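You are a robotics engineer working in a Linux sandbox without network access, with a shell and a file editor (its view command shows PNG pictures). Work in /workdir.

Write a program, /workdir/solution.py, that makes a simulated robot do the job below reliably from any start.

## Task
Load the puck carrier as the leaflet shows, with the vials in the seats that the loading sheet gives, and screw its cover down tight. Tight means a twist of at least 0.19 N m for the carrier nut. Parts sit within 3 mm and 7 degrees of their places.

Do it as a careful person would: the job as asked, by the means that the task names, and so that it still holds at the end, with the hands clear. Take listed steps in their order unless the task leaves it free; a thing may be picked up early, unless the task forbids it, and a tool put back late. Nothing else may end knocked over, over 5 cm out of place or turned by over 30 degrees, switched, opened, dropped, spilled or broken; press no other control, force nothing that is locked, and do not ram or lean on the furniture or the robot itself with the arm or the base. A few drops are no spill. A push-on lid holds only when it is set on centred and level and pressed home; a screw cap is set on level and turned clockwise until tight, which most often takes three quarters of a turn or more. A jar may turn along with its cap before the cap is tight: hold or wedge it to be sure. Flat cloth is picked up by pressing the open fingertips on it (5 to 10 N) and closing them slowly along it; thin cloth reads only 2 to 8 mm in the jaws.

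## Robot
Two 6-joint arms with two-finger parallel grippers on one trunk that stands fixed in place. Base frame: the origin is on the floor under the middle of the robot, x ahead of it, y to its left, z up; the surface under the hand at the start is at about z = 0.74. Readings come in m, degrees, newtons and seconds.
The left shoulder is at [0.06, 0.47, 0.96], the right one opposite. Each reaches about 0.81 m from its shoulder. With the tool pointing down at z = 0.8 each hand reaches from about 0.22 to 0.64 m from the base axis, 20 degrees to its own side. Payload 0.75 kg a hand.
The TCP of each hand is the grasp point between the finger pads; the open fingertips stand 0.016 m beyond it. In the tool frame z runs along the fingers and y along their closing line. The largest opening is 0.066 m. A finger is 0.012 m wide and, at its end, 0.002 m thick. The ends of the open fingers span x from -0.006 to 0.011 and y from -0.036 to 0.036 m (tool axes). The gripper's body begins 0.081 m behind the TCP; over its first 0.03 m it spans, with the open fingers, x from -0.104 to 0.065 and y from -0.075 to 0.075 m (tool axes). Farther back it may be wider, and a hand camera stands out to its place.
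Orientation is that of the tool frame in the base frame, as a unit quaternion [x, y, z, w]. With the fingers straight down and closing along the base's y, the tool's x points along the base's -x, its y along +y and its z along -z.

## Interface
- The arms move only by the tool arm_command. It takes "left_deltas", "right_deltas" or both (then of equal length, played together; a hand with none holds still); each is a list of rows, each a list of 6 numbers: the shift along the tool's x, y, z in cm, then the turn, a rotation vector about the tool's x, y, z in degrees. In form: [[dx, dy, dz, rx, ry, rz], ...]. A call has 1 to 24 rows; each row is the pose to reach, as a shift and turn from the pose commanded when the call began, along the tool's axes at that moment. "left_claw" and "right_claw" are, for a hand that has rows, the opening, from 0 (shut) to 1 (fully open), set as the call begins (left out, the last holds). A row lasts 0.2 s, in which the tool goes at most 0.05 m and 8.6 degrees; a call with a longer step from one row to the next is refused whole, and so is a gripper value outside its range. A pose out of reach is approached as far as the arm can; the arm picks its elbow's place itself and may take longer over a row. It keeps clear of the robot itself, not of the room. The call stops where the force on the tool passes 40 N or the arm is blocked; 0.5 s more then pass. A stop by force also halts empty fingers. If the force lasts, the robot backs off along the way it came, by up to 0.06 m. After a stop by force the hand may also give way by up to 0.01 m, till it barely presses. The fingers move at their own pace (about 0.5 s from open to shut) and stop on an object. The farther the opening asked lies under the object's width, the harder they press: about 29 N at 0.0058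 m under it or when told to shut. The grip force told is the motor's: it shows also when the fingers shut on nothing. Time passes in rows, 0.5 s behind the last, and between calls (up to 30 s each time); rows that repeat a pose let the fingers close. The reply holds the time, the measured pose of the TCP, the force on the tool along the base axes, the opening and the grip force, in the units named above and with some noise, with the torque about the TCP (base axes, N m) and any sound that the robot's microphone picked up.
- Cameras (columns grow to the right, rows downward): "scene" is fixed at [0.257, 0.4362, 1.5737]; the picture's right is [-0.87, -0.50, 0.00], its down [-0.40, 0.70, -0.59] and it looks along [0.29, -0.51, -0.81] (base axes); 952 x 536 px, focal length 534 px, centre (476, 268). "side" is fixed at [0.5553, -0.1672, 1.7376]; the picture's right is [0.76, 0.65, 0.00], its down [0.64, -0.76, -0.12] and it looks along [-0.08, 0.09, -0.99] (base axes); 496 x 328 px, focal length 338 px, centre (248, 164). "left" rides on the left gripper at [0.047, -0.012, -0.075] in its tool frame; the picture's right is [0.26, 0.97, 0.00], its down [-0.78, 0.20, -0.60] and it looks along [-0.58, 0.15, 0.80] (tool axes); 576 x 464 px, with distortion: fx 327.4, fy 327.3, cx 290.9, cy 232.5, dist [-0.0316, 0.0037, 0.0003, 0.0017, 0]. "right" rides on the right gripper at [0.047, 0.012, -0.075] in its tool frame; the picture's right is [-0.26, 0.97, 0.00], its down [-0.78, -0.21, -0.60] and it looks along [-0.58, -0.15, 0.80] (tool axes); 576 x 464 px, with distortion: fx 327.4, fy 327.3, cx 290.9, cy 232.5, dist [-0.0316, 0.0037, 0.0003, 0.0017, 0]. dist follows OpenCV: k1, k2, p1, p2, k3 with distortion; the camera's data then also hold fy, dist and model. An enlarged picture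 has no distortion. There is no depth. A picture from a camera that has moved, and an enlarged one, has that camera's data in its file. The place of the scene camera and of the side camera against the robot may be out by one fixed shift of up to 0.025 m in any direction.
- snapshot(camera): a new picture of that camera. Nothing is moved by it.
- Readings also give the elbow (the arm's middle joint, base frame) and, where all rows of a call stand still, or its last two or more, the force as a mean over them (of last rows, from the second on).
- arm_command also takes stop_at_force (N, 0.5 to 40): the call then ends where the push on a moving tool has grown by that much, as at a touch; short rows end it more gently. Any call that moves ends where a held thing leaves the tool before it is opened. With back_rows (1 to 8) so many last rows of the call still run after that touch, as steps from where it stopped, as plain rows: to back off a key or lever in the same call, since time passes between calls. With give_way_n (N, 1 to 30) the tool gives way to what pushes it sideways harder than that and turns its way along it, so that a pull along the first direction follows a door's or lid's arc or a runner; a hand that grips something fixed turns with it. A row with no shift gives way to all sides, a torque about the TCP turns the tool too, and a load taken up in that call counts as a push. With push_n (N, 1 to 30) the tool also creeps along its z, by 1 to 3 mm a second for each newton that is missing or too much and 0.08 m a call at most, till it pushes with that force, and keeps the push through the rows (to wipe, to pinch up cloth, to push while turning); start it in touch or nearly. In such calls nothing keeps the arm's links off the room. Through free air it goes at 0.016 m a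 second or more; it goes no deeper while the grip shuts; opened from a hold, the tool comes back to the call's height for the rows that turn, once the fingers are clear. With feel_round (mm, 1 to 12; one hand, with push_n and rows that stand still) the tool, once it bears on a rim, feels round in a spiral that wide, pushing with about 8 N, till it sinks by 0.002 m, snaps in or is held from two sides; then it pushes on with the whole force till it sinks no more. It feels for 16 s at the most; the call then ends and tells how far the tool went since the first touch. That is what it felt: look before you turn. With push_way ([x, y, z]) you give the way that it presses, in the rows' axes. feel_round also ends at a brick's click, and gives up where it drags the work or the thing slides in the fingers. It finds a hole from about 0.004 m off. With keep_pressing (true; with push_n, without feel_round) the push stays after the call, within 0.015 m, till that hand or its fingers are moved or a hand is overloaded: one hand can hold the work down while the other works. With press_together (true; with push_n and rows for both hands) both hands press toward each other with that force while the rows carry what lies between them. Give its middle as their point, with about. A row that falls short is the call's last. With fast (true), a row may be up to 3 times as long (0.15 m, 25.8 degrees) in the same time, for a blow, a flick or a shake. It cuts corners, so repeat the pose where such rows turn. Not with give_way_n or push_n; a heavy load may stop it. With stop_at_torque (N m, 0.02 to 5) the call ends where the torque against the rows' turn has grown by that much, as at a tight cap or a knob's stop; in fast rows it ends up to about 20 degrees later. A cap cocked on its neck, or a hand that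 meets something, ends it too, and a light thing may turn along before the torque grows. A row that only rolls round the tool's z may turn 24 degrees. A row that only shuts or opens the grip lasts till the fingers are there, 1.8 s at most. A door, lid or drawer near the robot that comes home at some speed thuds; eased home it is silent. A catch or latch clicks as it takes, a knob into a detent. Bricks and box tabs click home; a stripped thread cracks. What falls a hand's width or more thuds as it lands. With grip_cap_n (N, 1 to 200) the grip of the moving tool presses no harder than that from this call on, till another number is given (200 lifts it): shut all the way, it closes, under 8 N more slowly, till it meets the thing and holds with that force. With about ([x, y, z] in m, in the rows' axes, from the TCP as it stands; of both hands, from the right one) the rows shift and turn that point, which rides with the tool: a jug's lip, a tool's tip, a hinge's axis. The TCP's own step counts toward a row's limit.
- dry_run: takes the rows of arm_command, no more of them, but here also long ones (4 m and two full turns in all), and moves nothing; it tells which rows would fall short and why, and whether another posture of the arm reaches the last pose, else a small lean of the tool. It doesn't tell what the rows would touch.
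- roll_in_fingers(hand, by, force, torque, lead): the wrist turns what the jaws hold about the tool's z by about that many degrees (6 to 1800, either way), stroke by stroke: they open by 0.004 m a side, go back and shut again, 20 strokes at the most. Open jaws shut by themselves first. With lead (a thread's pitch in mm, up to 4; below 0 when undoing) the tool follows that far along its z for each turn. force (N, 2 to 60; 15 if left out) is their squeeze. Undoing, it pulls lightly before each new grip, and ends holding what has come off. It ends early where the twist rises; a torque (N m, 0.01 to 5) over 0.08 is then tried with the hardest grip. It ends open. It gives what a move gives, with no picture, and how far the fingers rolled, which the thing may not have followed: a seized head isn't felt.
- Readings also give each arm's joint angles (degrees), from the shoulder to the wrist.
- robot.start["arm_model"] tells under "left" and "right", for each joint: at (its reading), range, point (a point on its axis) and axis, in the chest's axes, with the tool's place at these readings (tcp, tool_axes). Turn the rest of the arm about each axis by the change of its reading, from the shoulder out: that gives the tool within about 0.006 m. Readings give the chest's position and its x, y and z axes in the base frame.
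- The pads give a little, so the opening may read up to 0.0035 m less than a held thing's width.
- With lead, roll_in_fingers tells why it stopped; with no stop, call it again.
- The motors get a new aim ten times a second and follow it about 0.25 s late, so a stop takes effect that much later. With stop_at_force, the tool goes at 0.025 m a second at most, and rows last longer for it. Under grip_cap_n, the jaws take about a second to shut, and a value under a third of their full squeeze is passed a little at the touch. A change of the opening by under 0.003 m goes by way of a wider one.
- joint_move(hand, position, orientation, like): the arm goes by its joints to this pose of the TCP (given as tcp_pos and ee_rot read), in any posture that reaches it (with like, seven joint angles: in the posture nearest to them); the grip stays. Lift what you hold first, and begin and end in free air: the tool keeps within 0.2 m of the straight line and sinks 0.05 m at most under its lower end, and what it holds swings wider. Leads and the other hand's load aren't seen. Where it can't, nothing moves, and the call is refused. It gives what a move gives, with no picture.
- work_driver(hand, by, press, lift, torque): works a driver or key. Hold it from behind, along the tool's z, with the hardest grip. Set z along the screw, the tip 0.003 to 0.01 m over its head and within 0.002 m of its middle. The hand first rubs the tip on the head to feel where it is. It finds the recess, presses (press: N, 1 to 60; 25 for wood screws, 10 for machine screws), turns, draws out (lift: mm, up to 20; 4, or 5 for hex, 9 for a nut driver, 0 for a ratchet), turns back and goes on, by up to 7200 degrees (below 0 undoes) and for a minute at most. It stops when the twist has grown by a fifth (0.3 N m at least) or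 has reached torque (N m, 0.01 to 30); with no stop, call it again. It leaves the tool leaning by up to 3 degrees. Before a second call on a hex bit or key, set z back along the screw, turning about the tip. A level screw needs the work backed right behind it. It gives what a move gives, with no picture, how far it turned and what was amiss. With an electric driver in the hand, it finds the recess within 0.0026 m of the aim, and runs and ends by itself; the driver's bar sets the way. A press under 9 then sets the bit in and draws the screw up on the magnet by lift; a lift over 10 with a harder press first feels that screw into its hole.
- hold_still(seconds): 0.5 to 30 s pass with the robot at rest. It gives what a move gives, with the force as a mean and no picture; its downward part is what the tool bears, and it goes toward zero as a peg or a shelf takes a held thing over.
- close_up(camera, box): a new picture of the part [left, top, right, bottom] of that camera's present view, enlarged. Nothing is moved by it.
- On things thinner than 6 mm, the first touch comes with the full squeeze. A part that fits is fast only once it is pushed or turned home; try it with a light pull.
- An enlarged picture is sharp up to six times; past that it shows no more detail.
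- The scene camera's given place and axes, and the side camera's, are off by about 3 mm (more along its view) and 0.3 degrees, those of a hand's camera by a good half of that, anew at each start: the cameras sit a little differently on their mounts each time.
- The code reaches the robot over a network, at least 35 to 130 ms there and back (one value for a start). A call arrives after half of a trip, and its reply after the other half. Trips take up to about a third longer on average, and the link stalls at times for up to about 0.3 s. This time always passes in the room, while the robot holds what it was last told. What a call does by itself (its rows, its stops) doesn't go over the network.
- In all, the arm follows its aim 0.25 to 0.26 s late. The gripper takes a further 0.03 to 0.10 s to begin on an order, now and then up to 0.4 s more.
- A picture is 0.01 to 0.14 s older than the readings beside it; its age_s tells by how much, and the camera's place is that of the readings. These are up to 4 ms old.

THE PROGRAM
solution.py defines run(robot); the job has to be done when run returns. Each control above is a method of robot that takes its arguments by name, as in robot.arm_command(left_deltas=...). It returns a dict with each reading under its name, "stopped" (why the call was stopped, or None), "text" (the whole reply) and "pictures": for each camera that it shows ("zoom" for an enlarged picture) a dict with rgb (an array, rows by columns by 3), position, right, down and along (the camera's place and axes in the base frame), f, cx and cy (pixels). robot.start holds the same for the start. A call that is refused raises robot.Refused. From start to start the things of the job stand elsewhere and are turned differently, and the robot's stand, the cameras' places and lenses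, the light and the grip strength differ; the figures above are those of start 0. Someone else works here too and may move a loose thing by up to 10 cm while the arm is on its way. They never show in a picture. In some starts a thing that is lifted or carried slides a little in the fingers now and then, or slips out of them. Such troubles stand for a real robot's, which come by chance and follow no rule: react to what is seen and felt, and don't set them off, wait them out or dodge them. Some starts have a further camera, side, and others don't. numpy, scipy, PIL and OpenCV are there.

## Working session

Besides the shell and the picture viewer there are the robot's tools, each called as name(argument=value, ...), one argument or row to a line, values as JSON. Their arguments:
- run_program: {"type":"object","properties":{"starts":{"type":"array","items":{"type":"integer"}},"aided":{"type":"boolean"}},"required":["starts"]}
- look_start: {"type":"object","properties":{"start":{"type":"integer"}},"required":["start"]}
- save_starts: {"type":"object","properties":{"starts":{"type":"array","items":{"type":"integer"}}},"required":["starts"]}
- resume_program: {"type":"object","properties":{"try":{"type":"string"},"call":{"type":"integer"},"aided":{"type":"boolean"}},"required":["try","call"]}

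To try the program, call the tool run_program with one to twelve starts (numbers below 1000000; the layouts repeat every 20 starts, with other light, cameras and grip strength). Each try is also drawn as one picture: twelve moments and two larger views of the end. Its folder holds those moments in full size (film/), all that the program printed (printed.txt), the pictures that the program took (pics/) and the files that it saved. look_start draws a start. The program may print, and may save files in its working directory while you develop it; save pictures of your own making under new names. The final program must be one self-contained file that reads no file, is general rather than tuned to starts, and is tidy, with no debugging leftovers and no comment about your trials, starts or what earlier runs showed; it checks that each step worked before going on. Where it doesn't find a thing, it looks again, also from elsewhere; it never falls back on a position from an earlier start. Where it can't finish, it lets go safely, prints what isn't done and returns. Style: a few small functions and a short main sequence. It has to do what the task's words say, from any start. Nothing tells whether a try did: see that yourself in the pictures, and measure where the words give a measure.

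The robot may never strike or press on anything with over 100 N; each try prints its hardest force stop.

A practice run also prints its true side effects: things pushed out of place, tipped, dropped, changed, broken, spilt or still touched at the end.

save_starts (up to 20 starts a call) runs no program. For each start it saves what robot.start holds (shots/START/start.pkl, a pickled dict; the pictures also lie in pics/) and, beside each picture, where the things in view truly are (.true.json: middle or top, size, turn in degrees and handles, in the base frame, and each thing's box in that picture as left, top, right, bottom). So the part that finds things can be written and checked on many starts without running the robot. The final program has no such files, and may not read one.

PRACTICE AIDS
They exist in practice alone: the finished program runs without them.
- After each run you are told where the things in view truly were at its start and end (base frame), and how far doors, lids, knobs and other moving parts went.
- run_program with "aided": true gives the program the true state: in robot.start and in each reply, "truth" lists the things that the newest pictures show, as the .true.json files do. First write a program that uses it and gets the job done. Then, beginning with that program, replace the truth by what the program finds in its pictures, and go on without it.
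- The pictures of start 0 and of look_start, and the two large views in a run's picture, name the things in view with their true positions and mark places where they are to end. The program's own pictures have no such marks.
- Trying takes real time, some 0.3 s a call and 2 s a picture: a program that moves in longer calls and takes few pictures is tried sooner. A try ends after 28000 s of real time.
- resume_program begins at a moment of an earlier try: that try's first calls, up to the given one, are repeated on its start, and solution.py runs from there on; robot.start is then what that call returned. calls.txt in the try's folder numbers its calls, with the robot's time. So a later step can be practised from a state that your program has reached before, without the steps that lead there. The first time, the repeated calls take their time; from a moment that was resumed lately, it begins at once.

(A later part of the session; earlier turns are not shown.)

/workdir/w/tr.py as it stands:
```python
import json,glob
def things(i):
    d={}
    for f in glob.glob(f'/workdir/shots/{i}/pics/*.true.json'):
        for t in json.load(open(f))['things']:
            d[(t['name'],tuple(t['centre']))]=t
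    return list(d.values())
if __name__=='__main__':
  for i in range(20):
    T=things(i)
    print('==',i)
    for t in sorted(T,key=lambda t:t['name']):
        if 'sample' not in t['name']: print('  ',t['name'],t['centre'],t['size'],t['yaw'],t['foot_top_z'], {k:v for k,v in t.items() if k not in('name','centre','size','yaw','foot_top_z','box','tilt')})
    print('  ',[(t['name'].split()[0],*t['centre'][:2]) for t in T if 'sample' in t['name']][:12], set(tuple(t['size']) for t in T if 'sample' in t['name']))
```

View /workdir/w/a.png

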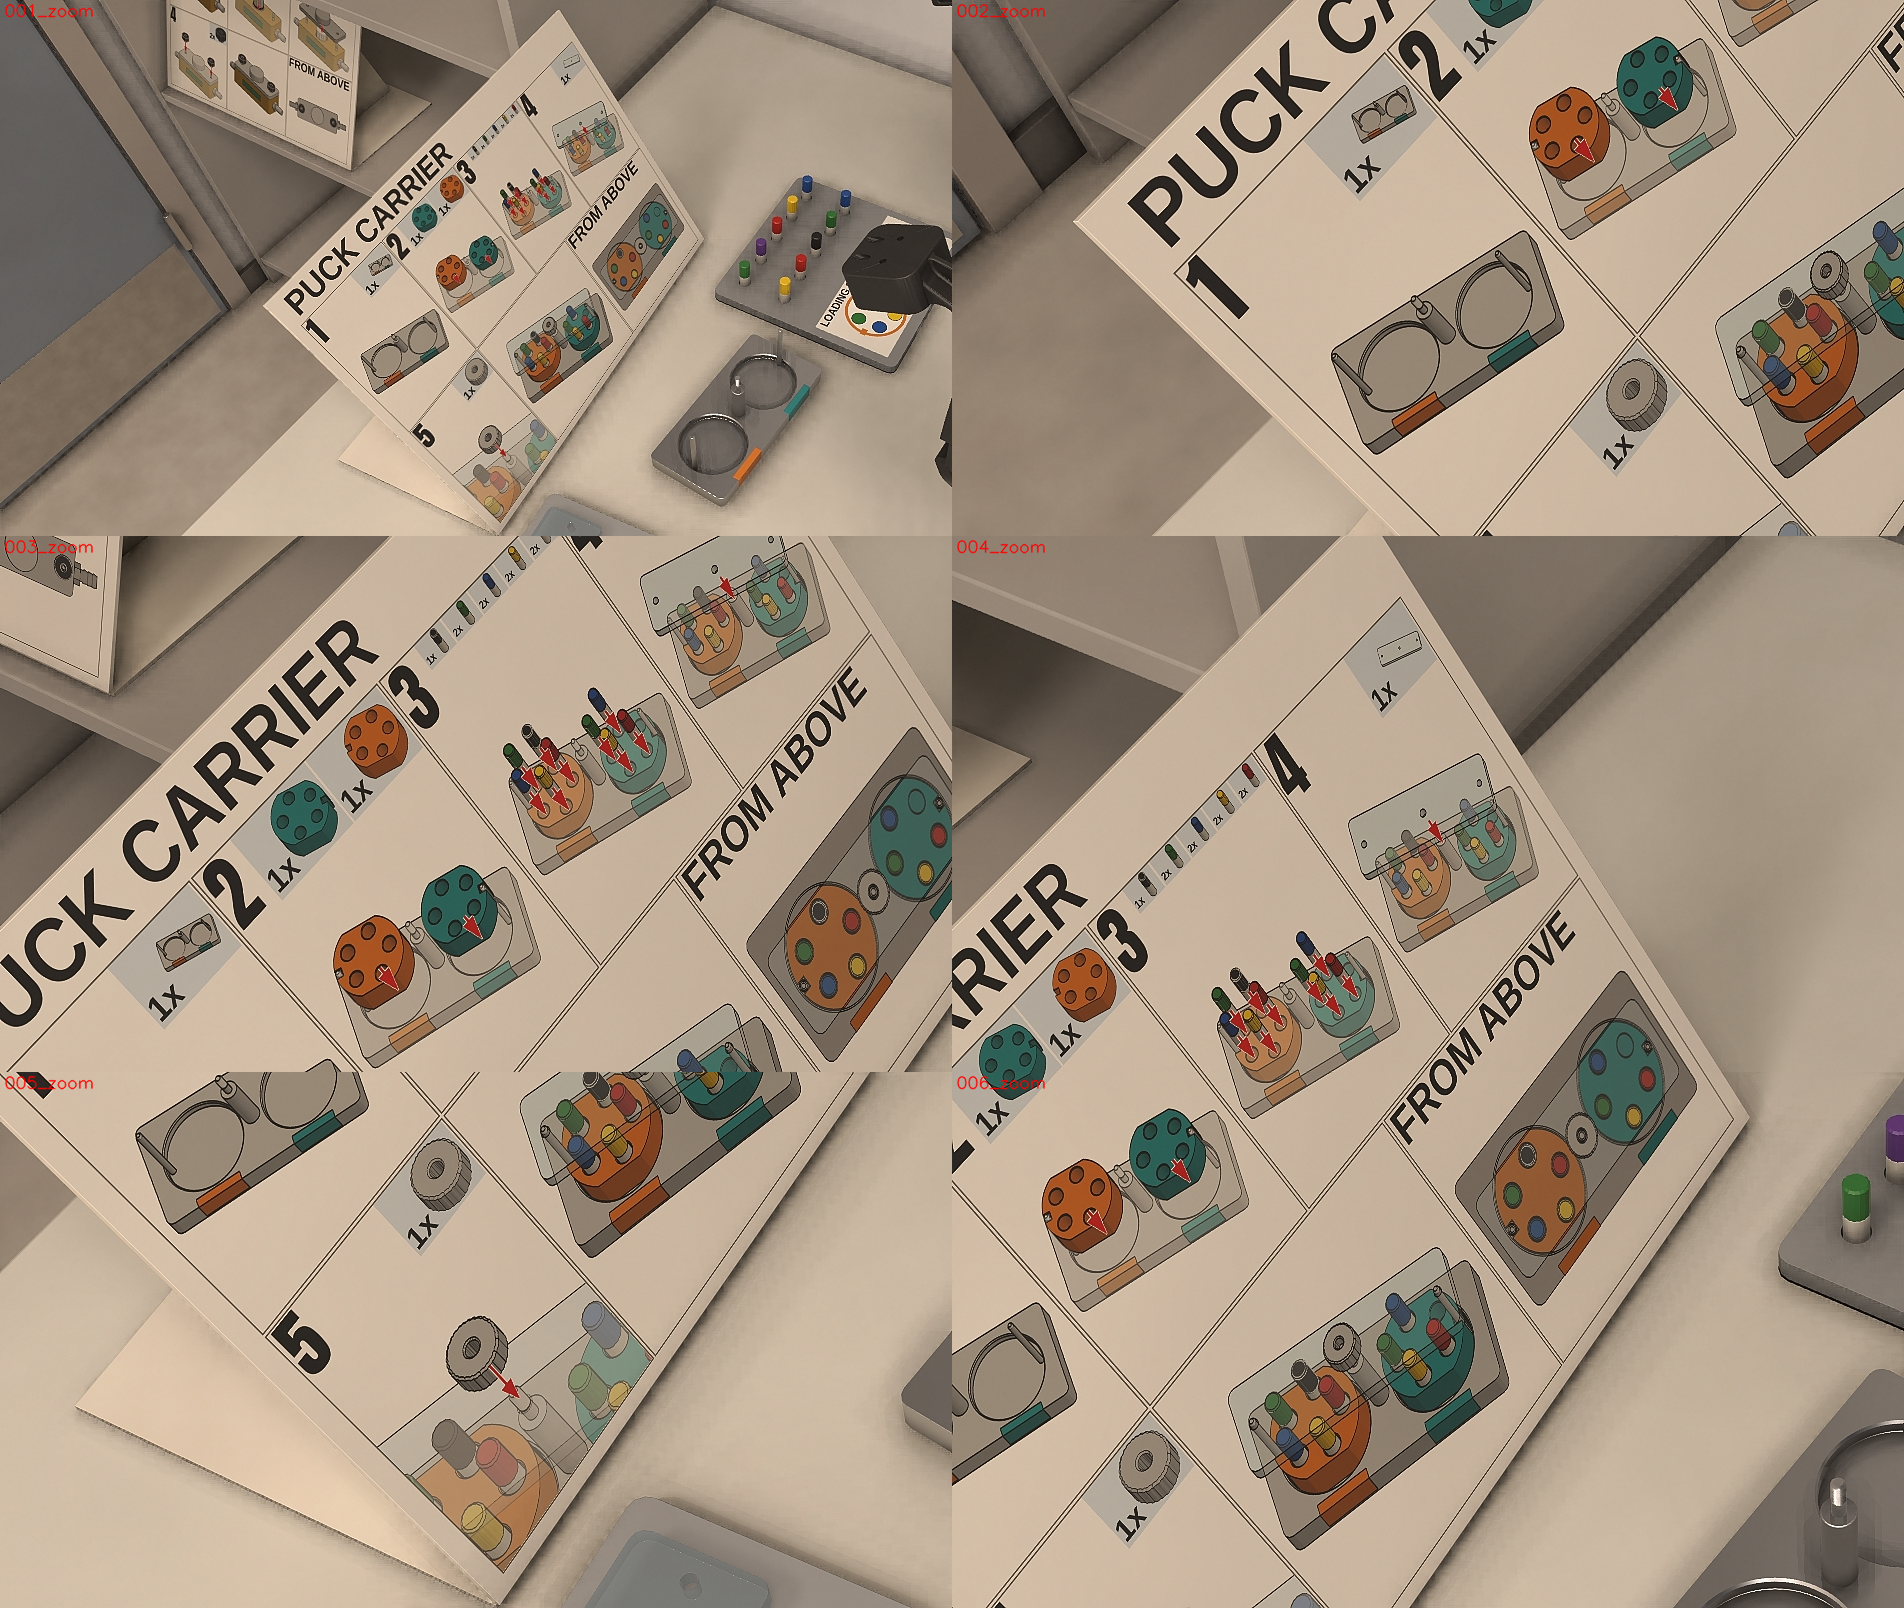

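View /workdir/w/b.png

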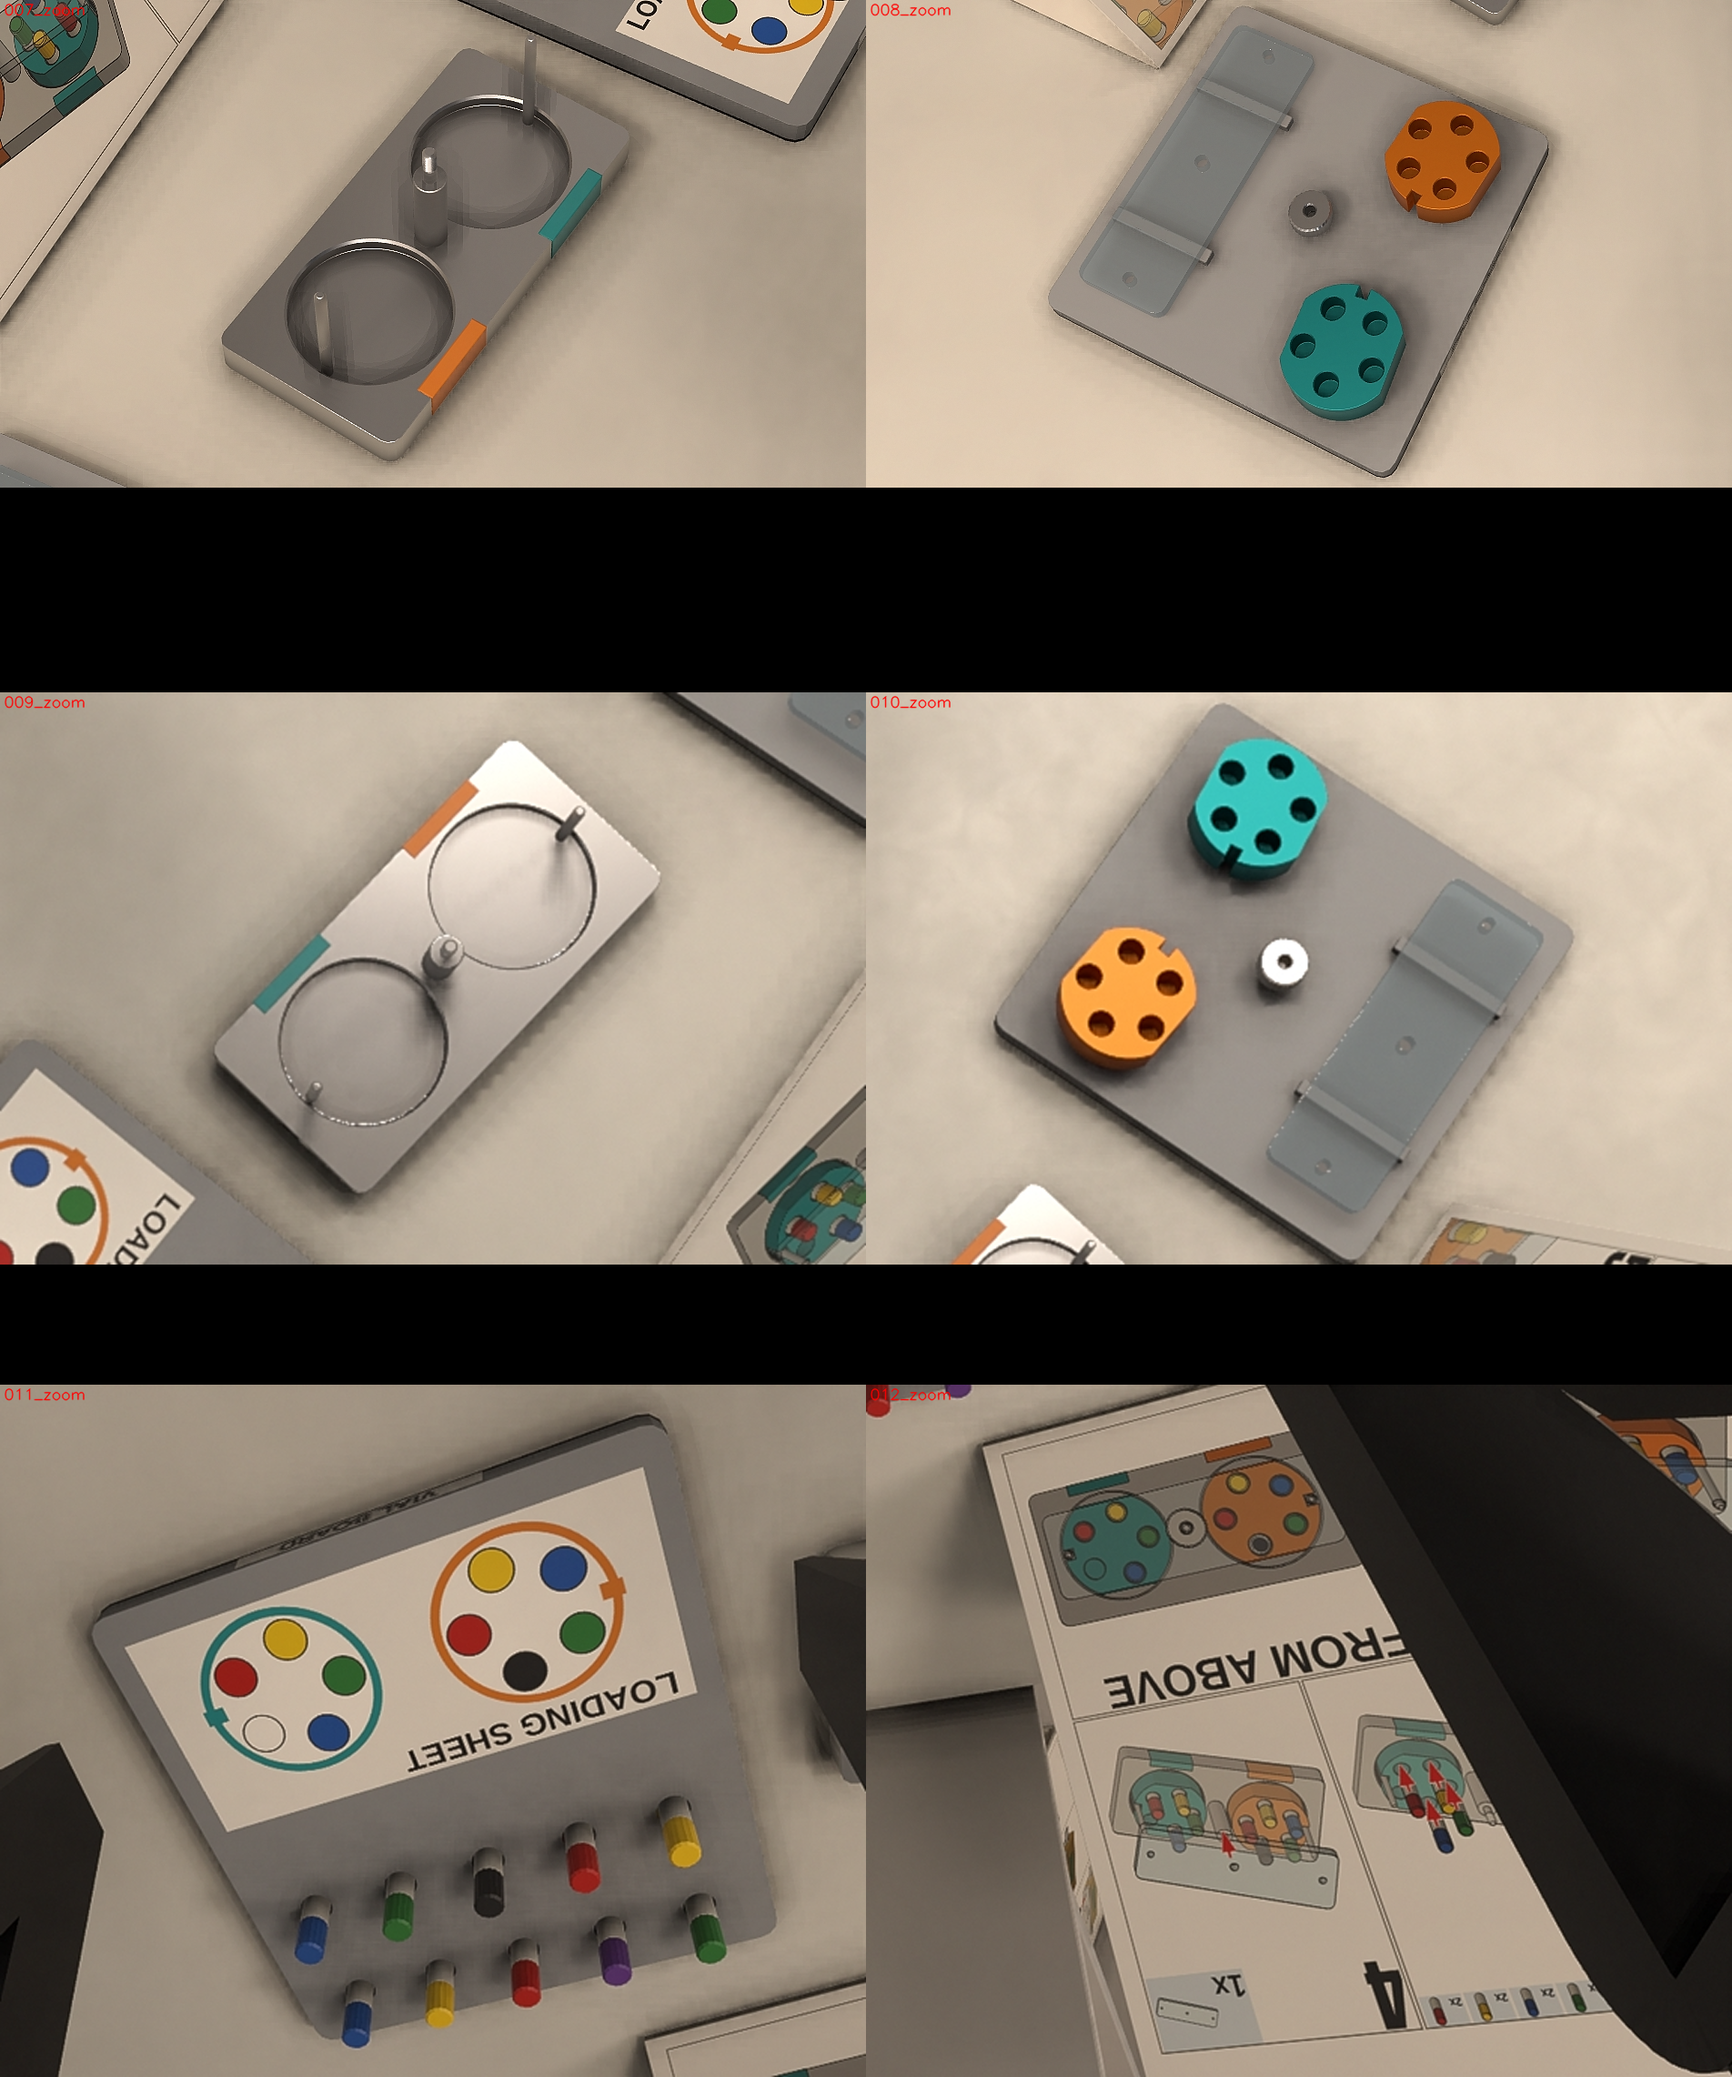

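```bash
cd /workdir; python3 -c "
import pickle,numpy as np,sys
sys.path.insert(0,'w')
from tr import things
for i in range(20):
    s=pickle.load(open(f'shots/{i}/start.pkl','rb'))
    c=[t for t in things(i) if t['name']=='puck carrier'][0]
    o=[]
    for h in ('left','right'):
        m=s['arm_model'][h];P=np.array(m['point']+[m['tcp']])
        o.append((P[1].tolist(),np.round(np.linalg.norm(np.diff(P,axis=0),axis=1),3).tolist()[2:], round(np.linalg.norm(P[1,:2]+s['chest position'][:2]-np.array(c['centre'][:2])),3).item()))
    print(i,s['chest position'],o)
"

```

```text
0 [-0.0001, -0.0, 0.9601] [([0.06, 0.47, 0.0], [0.306, 0.2, 0.1, 0.105, 0.095], 0.698), ([0.06, -0.47, 0.0], [0.306, 0.2, 0.1, 0.105, 0.095], 0.648)]
1 [0.0001, -0.0001, 0.96] [([0.06, 0.47, 0.0], [0.306, 0.2, 0.1, 0.105, 0.095], 0.705), ([0.06, -0.47, 0.0], [0.306, 0.2, 0.1, 0.105, 0.095], 0.638)]
2 [-0.0001, 0.0, 0.9599] [([0.06, 0.47, 0.0], [0.306, 0.2, 0.1, 0.105, 0.095], 0.693), ([0.06, -0.47, 0.0], [0.306, 0.2, 0.1, 0.105, 0.095], 0.643)]
3 [-0.0001, 0.0, 0.96] [([0.06, 0.47, 0.0], [0.306, 0.2, 0.1, 0.105, 0.095], 0.697), ([0.06, -0.47, 0.0], [0.306, 0.2, 0.1, 0.105, 0.095], 0.632)]
4 [0.0002, -0.0001, 0.9601] [([0.06, 0.47, 0.0], [0.306, 0.2, 0.1, 0.105, 0.095], 0.694), ([0.06, -0.47, 0.0], [0.306, 0.2, 0.1, 0.105, 0.095], 0.628)]
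5 [0.0001, 0.0, 0.96] [([0.06, 0.47, 0.0], [0.306, 0.2, 0.1, 0.105, 0.095], 0.677), ([0.06, -0.47, 0.0], [0.306, 0.2, 0.1, 0.105, 0.095], 0.65)]
6 [0.0, -0.0, 0.9599] [([0.06, 0.47, 0.0], [0.306, 0.2, 0.1, 0.105, 0.095], 0.708), ([0.06, -0.47, 0.0], [0.306, 0.2, 0.1, 0.105, 0.095], 0.641)]
7 [-0.0001, 0.0, 0.9598] [([0.06, 0.47, 0.0], [0.306, 0.2, 0.1, 0.105, 0.095], 0.709), ([0.06, -0.47, 0.0], [0.306, 0.2, 0.1, 0.105, 0.095], 0.637)]
8 [0.0001, 0.0, 0.9598] [([0.06, 0.47, 0.0], [0.306, 0.2, 0.1, 0.105, 0.095], 0.697), ([0.06, -0.47, 0.0], [0.306, 0.2, 0.1, 0.105, 0.095], 0.63)]
9 [-0.0001, 0.0001, 0.9598] [([0.06, 0.47, 0.0], [0.306, 0.2, 0.1, 0.105, 0.095], 0.681), ([0.06, -0.47, 0.0], [0.306, 0.2, 0.1, 0.105, 0.095], 0.651)]
10 [0.0001, 0.0001, 0.9601] [([0.06, 0.47, 0.0], [0.306, 0.2, 0.1, 0.105, 0.095], 0.694), ([0.06, -0.47, 0.0], [0.306, 0.2, 0.1, 0.105, 0.095], 0.649)]
11 [-0.0002, 0.0001, 0.9598] [([0.06, 0.47, 0.0], [0.306, 0.2, 0.1, 0.105, 0.095], 0.703), ([0.06, -0.47, 0.0], [0.306, 0.2, 0.1, 0.105, 0.095], 0.628)]
12 [0.0001, -0.0002, 0.9601] [([0.06, 0.47, 0.0], [0.306, 0.2, 0.1, 0.105, 0.095], 0.682), ([0.06, -0.47, 0.0], [0.306, 0.2, 0.1, 0.105, 0.095], 0.656)]
13 [-0.0001, 0.0002, 0.9599] [([0.06, 0.47, 0.0], [0.306, 0.2, 0.1, 0.105, 0.095], 0.698), ([0.06, -0.47, 0.0], [0.306, 0.2, 0.1, 0.105, 0.095], 0.651)]
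14 [0.0, 0.0, 0.9601] [([0.06, 0.47, 0.0], [0.306, 0.2, 0.1, 0.105, 0.095], 0.696), ([0.06, -0.47, 0.0], [0.306, 0.2, 0.1, 0.105, 0.095], 0.651)]
15 [-0.0, -0.0001, 0.9599] [([0.06, 0.47, 0.0], [0.306, 0.2, 0.1, 0.105, 0.095], 0.683), ([0.06, -0.47, 0.0], [0.306, 0.2, 0.1, 0.105, 0.095], 0.659)]
16 [-0.0002, -0.0002, 0.96] [([0.06, 0.47, 0.0], [0.306, 0.2, 0.1, 0.105, 0.095], 0.705), ([0.06, -0.47, 0.0], [0.306, 0.2, 0.1, 0.105, 0.095], 0.646)]
17 [0.0001, 0.0, 0.9601] [([0.06, 0.47, 0.0], [0.306, 0.2, 0.1, 0.105, 0.095], 0.695), ([0.06, -0.47, 0.0], [0.306, 0.2, 0.1, 0.105, 0.095], 0.641)]
18 [0.0001, 0.0, 0.9598] [([0.06, 0.47, 0.0], [0.306, 0.2, 0.1, 0.105, 0.095], 0.674), ([0.06, -0.47, 0.0], [0.306, 0.2, 0.1, 0.105, 0.095], 0.653)]
19 [-0.0001, 0.0001, 0.9601] [([0.06, 0.47, 0.0], [0.306, 0.2, 0.1, 0.105, 0.095], 0.674), ([0.06, -0.47, 0.0], [0.306, 0.2, 0.1, 0.105, 0.095], 0.653)]
```

```bash
cd /workdir; cat > solution.py <<'E'
import time, pickle, os
import numpy as np
from scipy.spatial.transform import Rotation as Rot
LOG=[]
def pose(r,h):
    T=np.eye(4);T[:3,:3]=Rot.from_quat(r[h+'_ee_rot']).as_matrix();T[:3,3]=r[h+'_tcp_pos'];return T
def row(A,B):
    D=np.linalg.inv(A)@B
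    return [*(D[:3,3]*100),*np.degrees(Rot.from_matrix(D[:3,:3]).as_rotvec())]
def run(robot):
    print(os.getcwd(), os.listdir('.'), os.path.exists('/workdir/w'), os.cpu_count())
    h='right'
    C=pose(robot.start,h)
    def go(T,hold=0,tag=''):
        nonlocal C
        d=np.array(row(C,T));n=int(max(1,np.ceil(np.linalg.norm(d[:3])/3),np.ceil(np.linalg.norm(d[3:])/6)))
        rows=[(d*(i+1)/n).tolist() for i in range(n)]+[d.tolist()]*hold
        t=time.time()
        r=robot.arm_command(**{h+'_deltas':rows});C=T.copy()
        M=pose(r,h)
        LOG.append((tag,C.copy(),{k:v for k,v in r.items() if k!='pictures'}))
        print(tag,round(time.time()-t,2),r['clock'],list(r['pictures']),'cmd',np.round(C[:3,3],4),'err',np.round((M[:3,3]-C[:3,3])*1000,1),np.round(np.degrees(Rot.from_matrix(M[:3,:3]@C[:3,:3].T).as_rotvec()),2),r[h+'_joint angles'],r[h+'_wrist_force'])
        return r
    T=np.eye(4);T[:3,:3]=np.diag([-1,1,-1.]);T[:3,3]=[0.42,-0.1,0.86]
    r=go(T);print(r['text']); print({k:v for k,v in r.items() if k not in('pictures','text')})
    go(T,2);go(T,2)
    for ax in range(3):
        for s in [1]*6+[-1]*12+[1]*6:
            T=T.copy();T[ax,3]+=0.0015*s;go(T,0,'ax%d'%ax)
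    t=time.time();r=robot.snapshot(camera='right');print(time.time()-t, r['text'], list(r))
    t=time.time();r=robot.close_up(camera='right',box=[100,100,388,332]);print(time.time()-t, r['text'])
    pickle.dump(LOG,open('log.pkl','wb'))
E
```

```text
(no output)
```

run_program(
  starts=[0],
)

```text
start 0: the program ran to its end; ended at 64 s after 77 calls; force stops 0; side effects: none; picture: runs/003_start0/film.png
truly, at the start (base frame, m): puck carrier middle [0.541, -0.036, 0.779], turned -94.0 degrees; orange vial puck middle [0.48, 0.158, 0.763], turned 89.0 degrees; teal vial puck middle [0.468, 0.277, 0.763], turned -79.0 degrees; red sample vial middle [0.627, -0.267, 0.763], turned 91.0 degrees; yellow sample vial middle [0.575, -0.192, 0.763], turned 91.0 degrees; blue sample vial middle [0.579, -0.344, 0.763], turned 91.0 degrees; green sample vial middle [0.625, -0.191, 0.763], turned 91.0 degrees; black sample vial middle [0.577, -0.268, 0.763], turned 91.0 degrees; green sample vial middle [0.578, -0.306, 0.763], turned 91.0 degrees; blue sample vial middle [0.629, -0.343, 0.763], turned 91.0 degrees; red sample vial middle [0.576, -0.23, 0.763], turned 91.0 degrees; yellow sample vial middle [0.628, -0.305, 0.763], turned 91.0 degrees; carrier cover middle [0.601, 0.23, 0.763], turned -85.0 degrees; carrier nut middle [0.529, 0.223, 0.76], turned 95.0 degrees; vial board middle [0.542, -0.269, 0.746], turned -89.0 degrees; purple sample vial middle [0.626, -0.229, 0.763], turned 91.0 degrees
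truly, at the end (base frame, m): puck carrier middle [0.541, -0.036, 0.779], turned -94.0 degrees; orange vial puck middle [0.48, 0.158, 0.763], turned 89.0 degrees; teal vial puck middle [0.468, 0.277, 0.763], turned -79.0 degrees; red sample vial middle [0.627, -0.267, 0.763], turned 91.0 degrees; yellow sample vial middle [0.575, -0.192, 0.763], turned 91.0 degrees; blue sample vial middle [0.579, -0.344, 0.763], turned 91.0 degrees; green sample vial middle [0.625, -0.191, 0.763], turned 91.0 degrees; blue sample vial middle [0.629, -0.343, 0.763], turned 91.0 degrees; red sample vial middle [0.576, -0.23, 0.763], turned 91.0 degrees; yellow sample vial middle [0.628, -0.305, 0.763], turned 91.0 degrees; carrier cover middle [0.601, 0.23, 0.763], turned -85.0 degrees; carrier nut middle [0.529, 0.223, 0.76], turned 95.0 degrees; vial board middle [0.542, -0.269, 0.746], turned -89.0 degrees; purple sample vial middle [0.626, -0.229, 0.763], turned 91.0 degrees; puck board middle [0.534, 0.223, 0.75], turned -85.0 degrees; carrier leaflet middle [0.782, -0.013, 0.873], turned -86.0 degrees
0.46  0.34  0.  ] [45.5, 38.2, 0.0, 70.5, 0.0, 71.8, 45.5] [0.4, -0.6, 0.0]
ax2 0.63 51.6 [] cmd [ 0.42   -0.1     0.8645] err [ 0.9 -2.1 -1.9] [-0.34  0.23  0.  ] [45.5, 38.2, 0.0, 70.5, 0.0, 71.7, 45.5] [-0.9, -0.8, 0.2]
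ax2 1.45 52.4 [] cmd [ 0.42  -0.1    0.863] err [ 1.5 -1.5 -0.5] [-0.11  0.11  0.  ] [45.6, 38.3, 0.0, 70.5, 0.0, 71.4, 45.5] [-0.8, -0.8, 0.4]
ax2 0.72 53.2 [] cmd [ 0.42   -0.1     0.8615] err [ 2.2 -1.   1.1] [ 0.11 -0.11  0.  ] [45.6, 38.3, 0.0, 70.5, 0.0, 71.2, 45.5] [0.1, 0.2, 0.0]
ax2 0.69 54.0 [] cmd [ 0.42 -0.1   0.86] err [ 2.2 -1.   2.6] [ 0.11 -0.11  0.  ] [45.6, 38.3, 0.0, 70.5, 0.0, 71.1, 45.5] [-0.6, -1.6, 0.5]
ax2 0.63 54.9 [] cmd [ 0.42   -0.1     0.8585] err [ 2.5 -0.6  4. ] [ 0.23 -0.23  0.  ] [45.6, 38.3, 0.0, 70.5, 0.0, 71.0, 45.5] [-0.3, -0.4, 0.5]
ax2 0.67 55.7 [] cmd [ 0.42  -0.1    0.857] err [2.9 0.1 5.5] [ 0.34 -0.46  0.  ] [45.6, 38.3, 0.0, 70.5, 0.0, 70.8, 45.5] [0.9, 0.3, 1.3]
ax2 0.63 56.5 [] cmd [ 0.42   -0.1     0.8555] err [3.3 0.5 6. ] [ 0.46 -0.46  0.  ] [45.6, 38.3, 0.0, 70.6, 0.0, 70.4, 45.5] [1.3, -0.3, 0.3]
ax2 0.71 57.3 [] cmd [ 0.42  -0.1    0.854] err [3.3 0.4 5.6] [ 0.46 -0.46  0.  ] [45.6, 38.5, 0.0, 70.6, 0.0, 70.3, 45.5] [-0.1, -0.8, 1.4]
ax2 1.19 58.1 [] cmd [ 0.42   -0.1     0.8525] err [3.5 1.2 5.8] [ 0.46 -0.46  0.  ] [45.6, 38.7, 0.0, 70.6, 0.0, 70.1, 45.5] [-0.5, 0.6, 1.3]
ax2 0.55 58.9 [] cmd [ 0.42  -0.1    0.851] err [3.3 0.5 5.8] [ 0.46 -0.46  0.  ] [45.6, 38.7, 0.0, 70.9, 0.0, 69.8, 45.5] [0.9, 0.4, 0.9]
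ax2 0.58 59.7 [] cmd [ 0.42   -0.1     0.8525] err [3.1 0.5 3.5] [ 0.46 -0.46  0.  ] [45.6, 38.8, 0.0, 70.9, 0.0, 69.8, 45.5] [-0.6, 0.5, -0.3]
ax2 0.56 60.5 [] cmd [ 0.42  -0.1    0.854] err [2.5 0.  1.8] [ 0.23 -0.34  0.  ] [45.6, 38.8, 0.0, 70.9, 0.0, 70.0, 45.5] [-0.3, -0.3, 0.3]
ax2 0.54 61.4 [] cmd [ 0.42   -0.1     0.8555] err [ 1.6 -0.8 -0. ] [ 0.   -0.11  0.  ] [45.6, 38.8, 0.0, 70.9, 0.0, 70.3, 45.5] [-0.7, -0.8, 0.5]
ax2 0.66 62.2 [] cmd [ 0.42  -0.1    0.857] err [ 1.2 -1.2 -1.5] [-0.11  0.    0.  ] [45.6, 38.8, 0.0, 70.9, 0.0, 70.4, 45.5] [1.4, -0.5, -0.3]
ax2 0.83 63.0 [] cmd [ 0.42   -0.1     0.8585] err [ 0.4 -1.6 -2.7] [-0.34  0.23  0.  ] [45.6, 38.8, 0.0, 70.9, 0.0, 70.7, 45.5] [-2.1, -1.7, 0.1]
ax2 1.48 63.8 [] cmd [ 0.42 -0.1   0.86] err [ 0.4 -1.6 -4.1] [-0.34  0.23  0.  ] [45.6, 38.8, 0.0, 70.9, 0.0, 70.7, 45.5] [-0.8, 0.0, -0.5]
0.9849185943603516 taken ['stopped', 'text', 'taken', 'pictures']
0.9650287628173828 1.95 times; it has an f, cx and cy of its own
```

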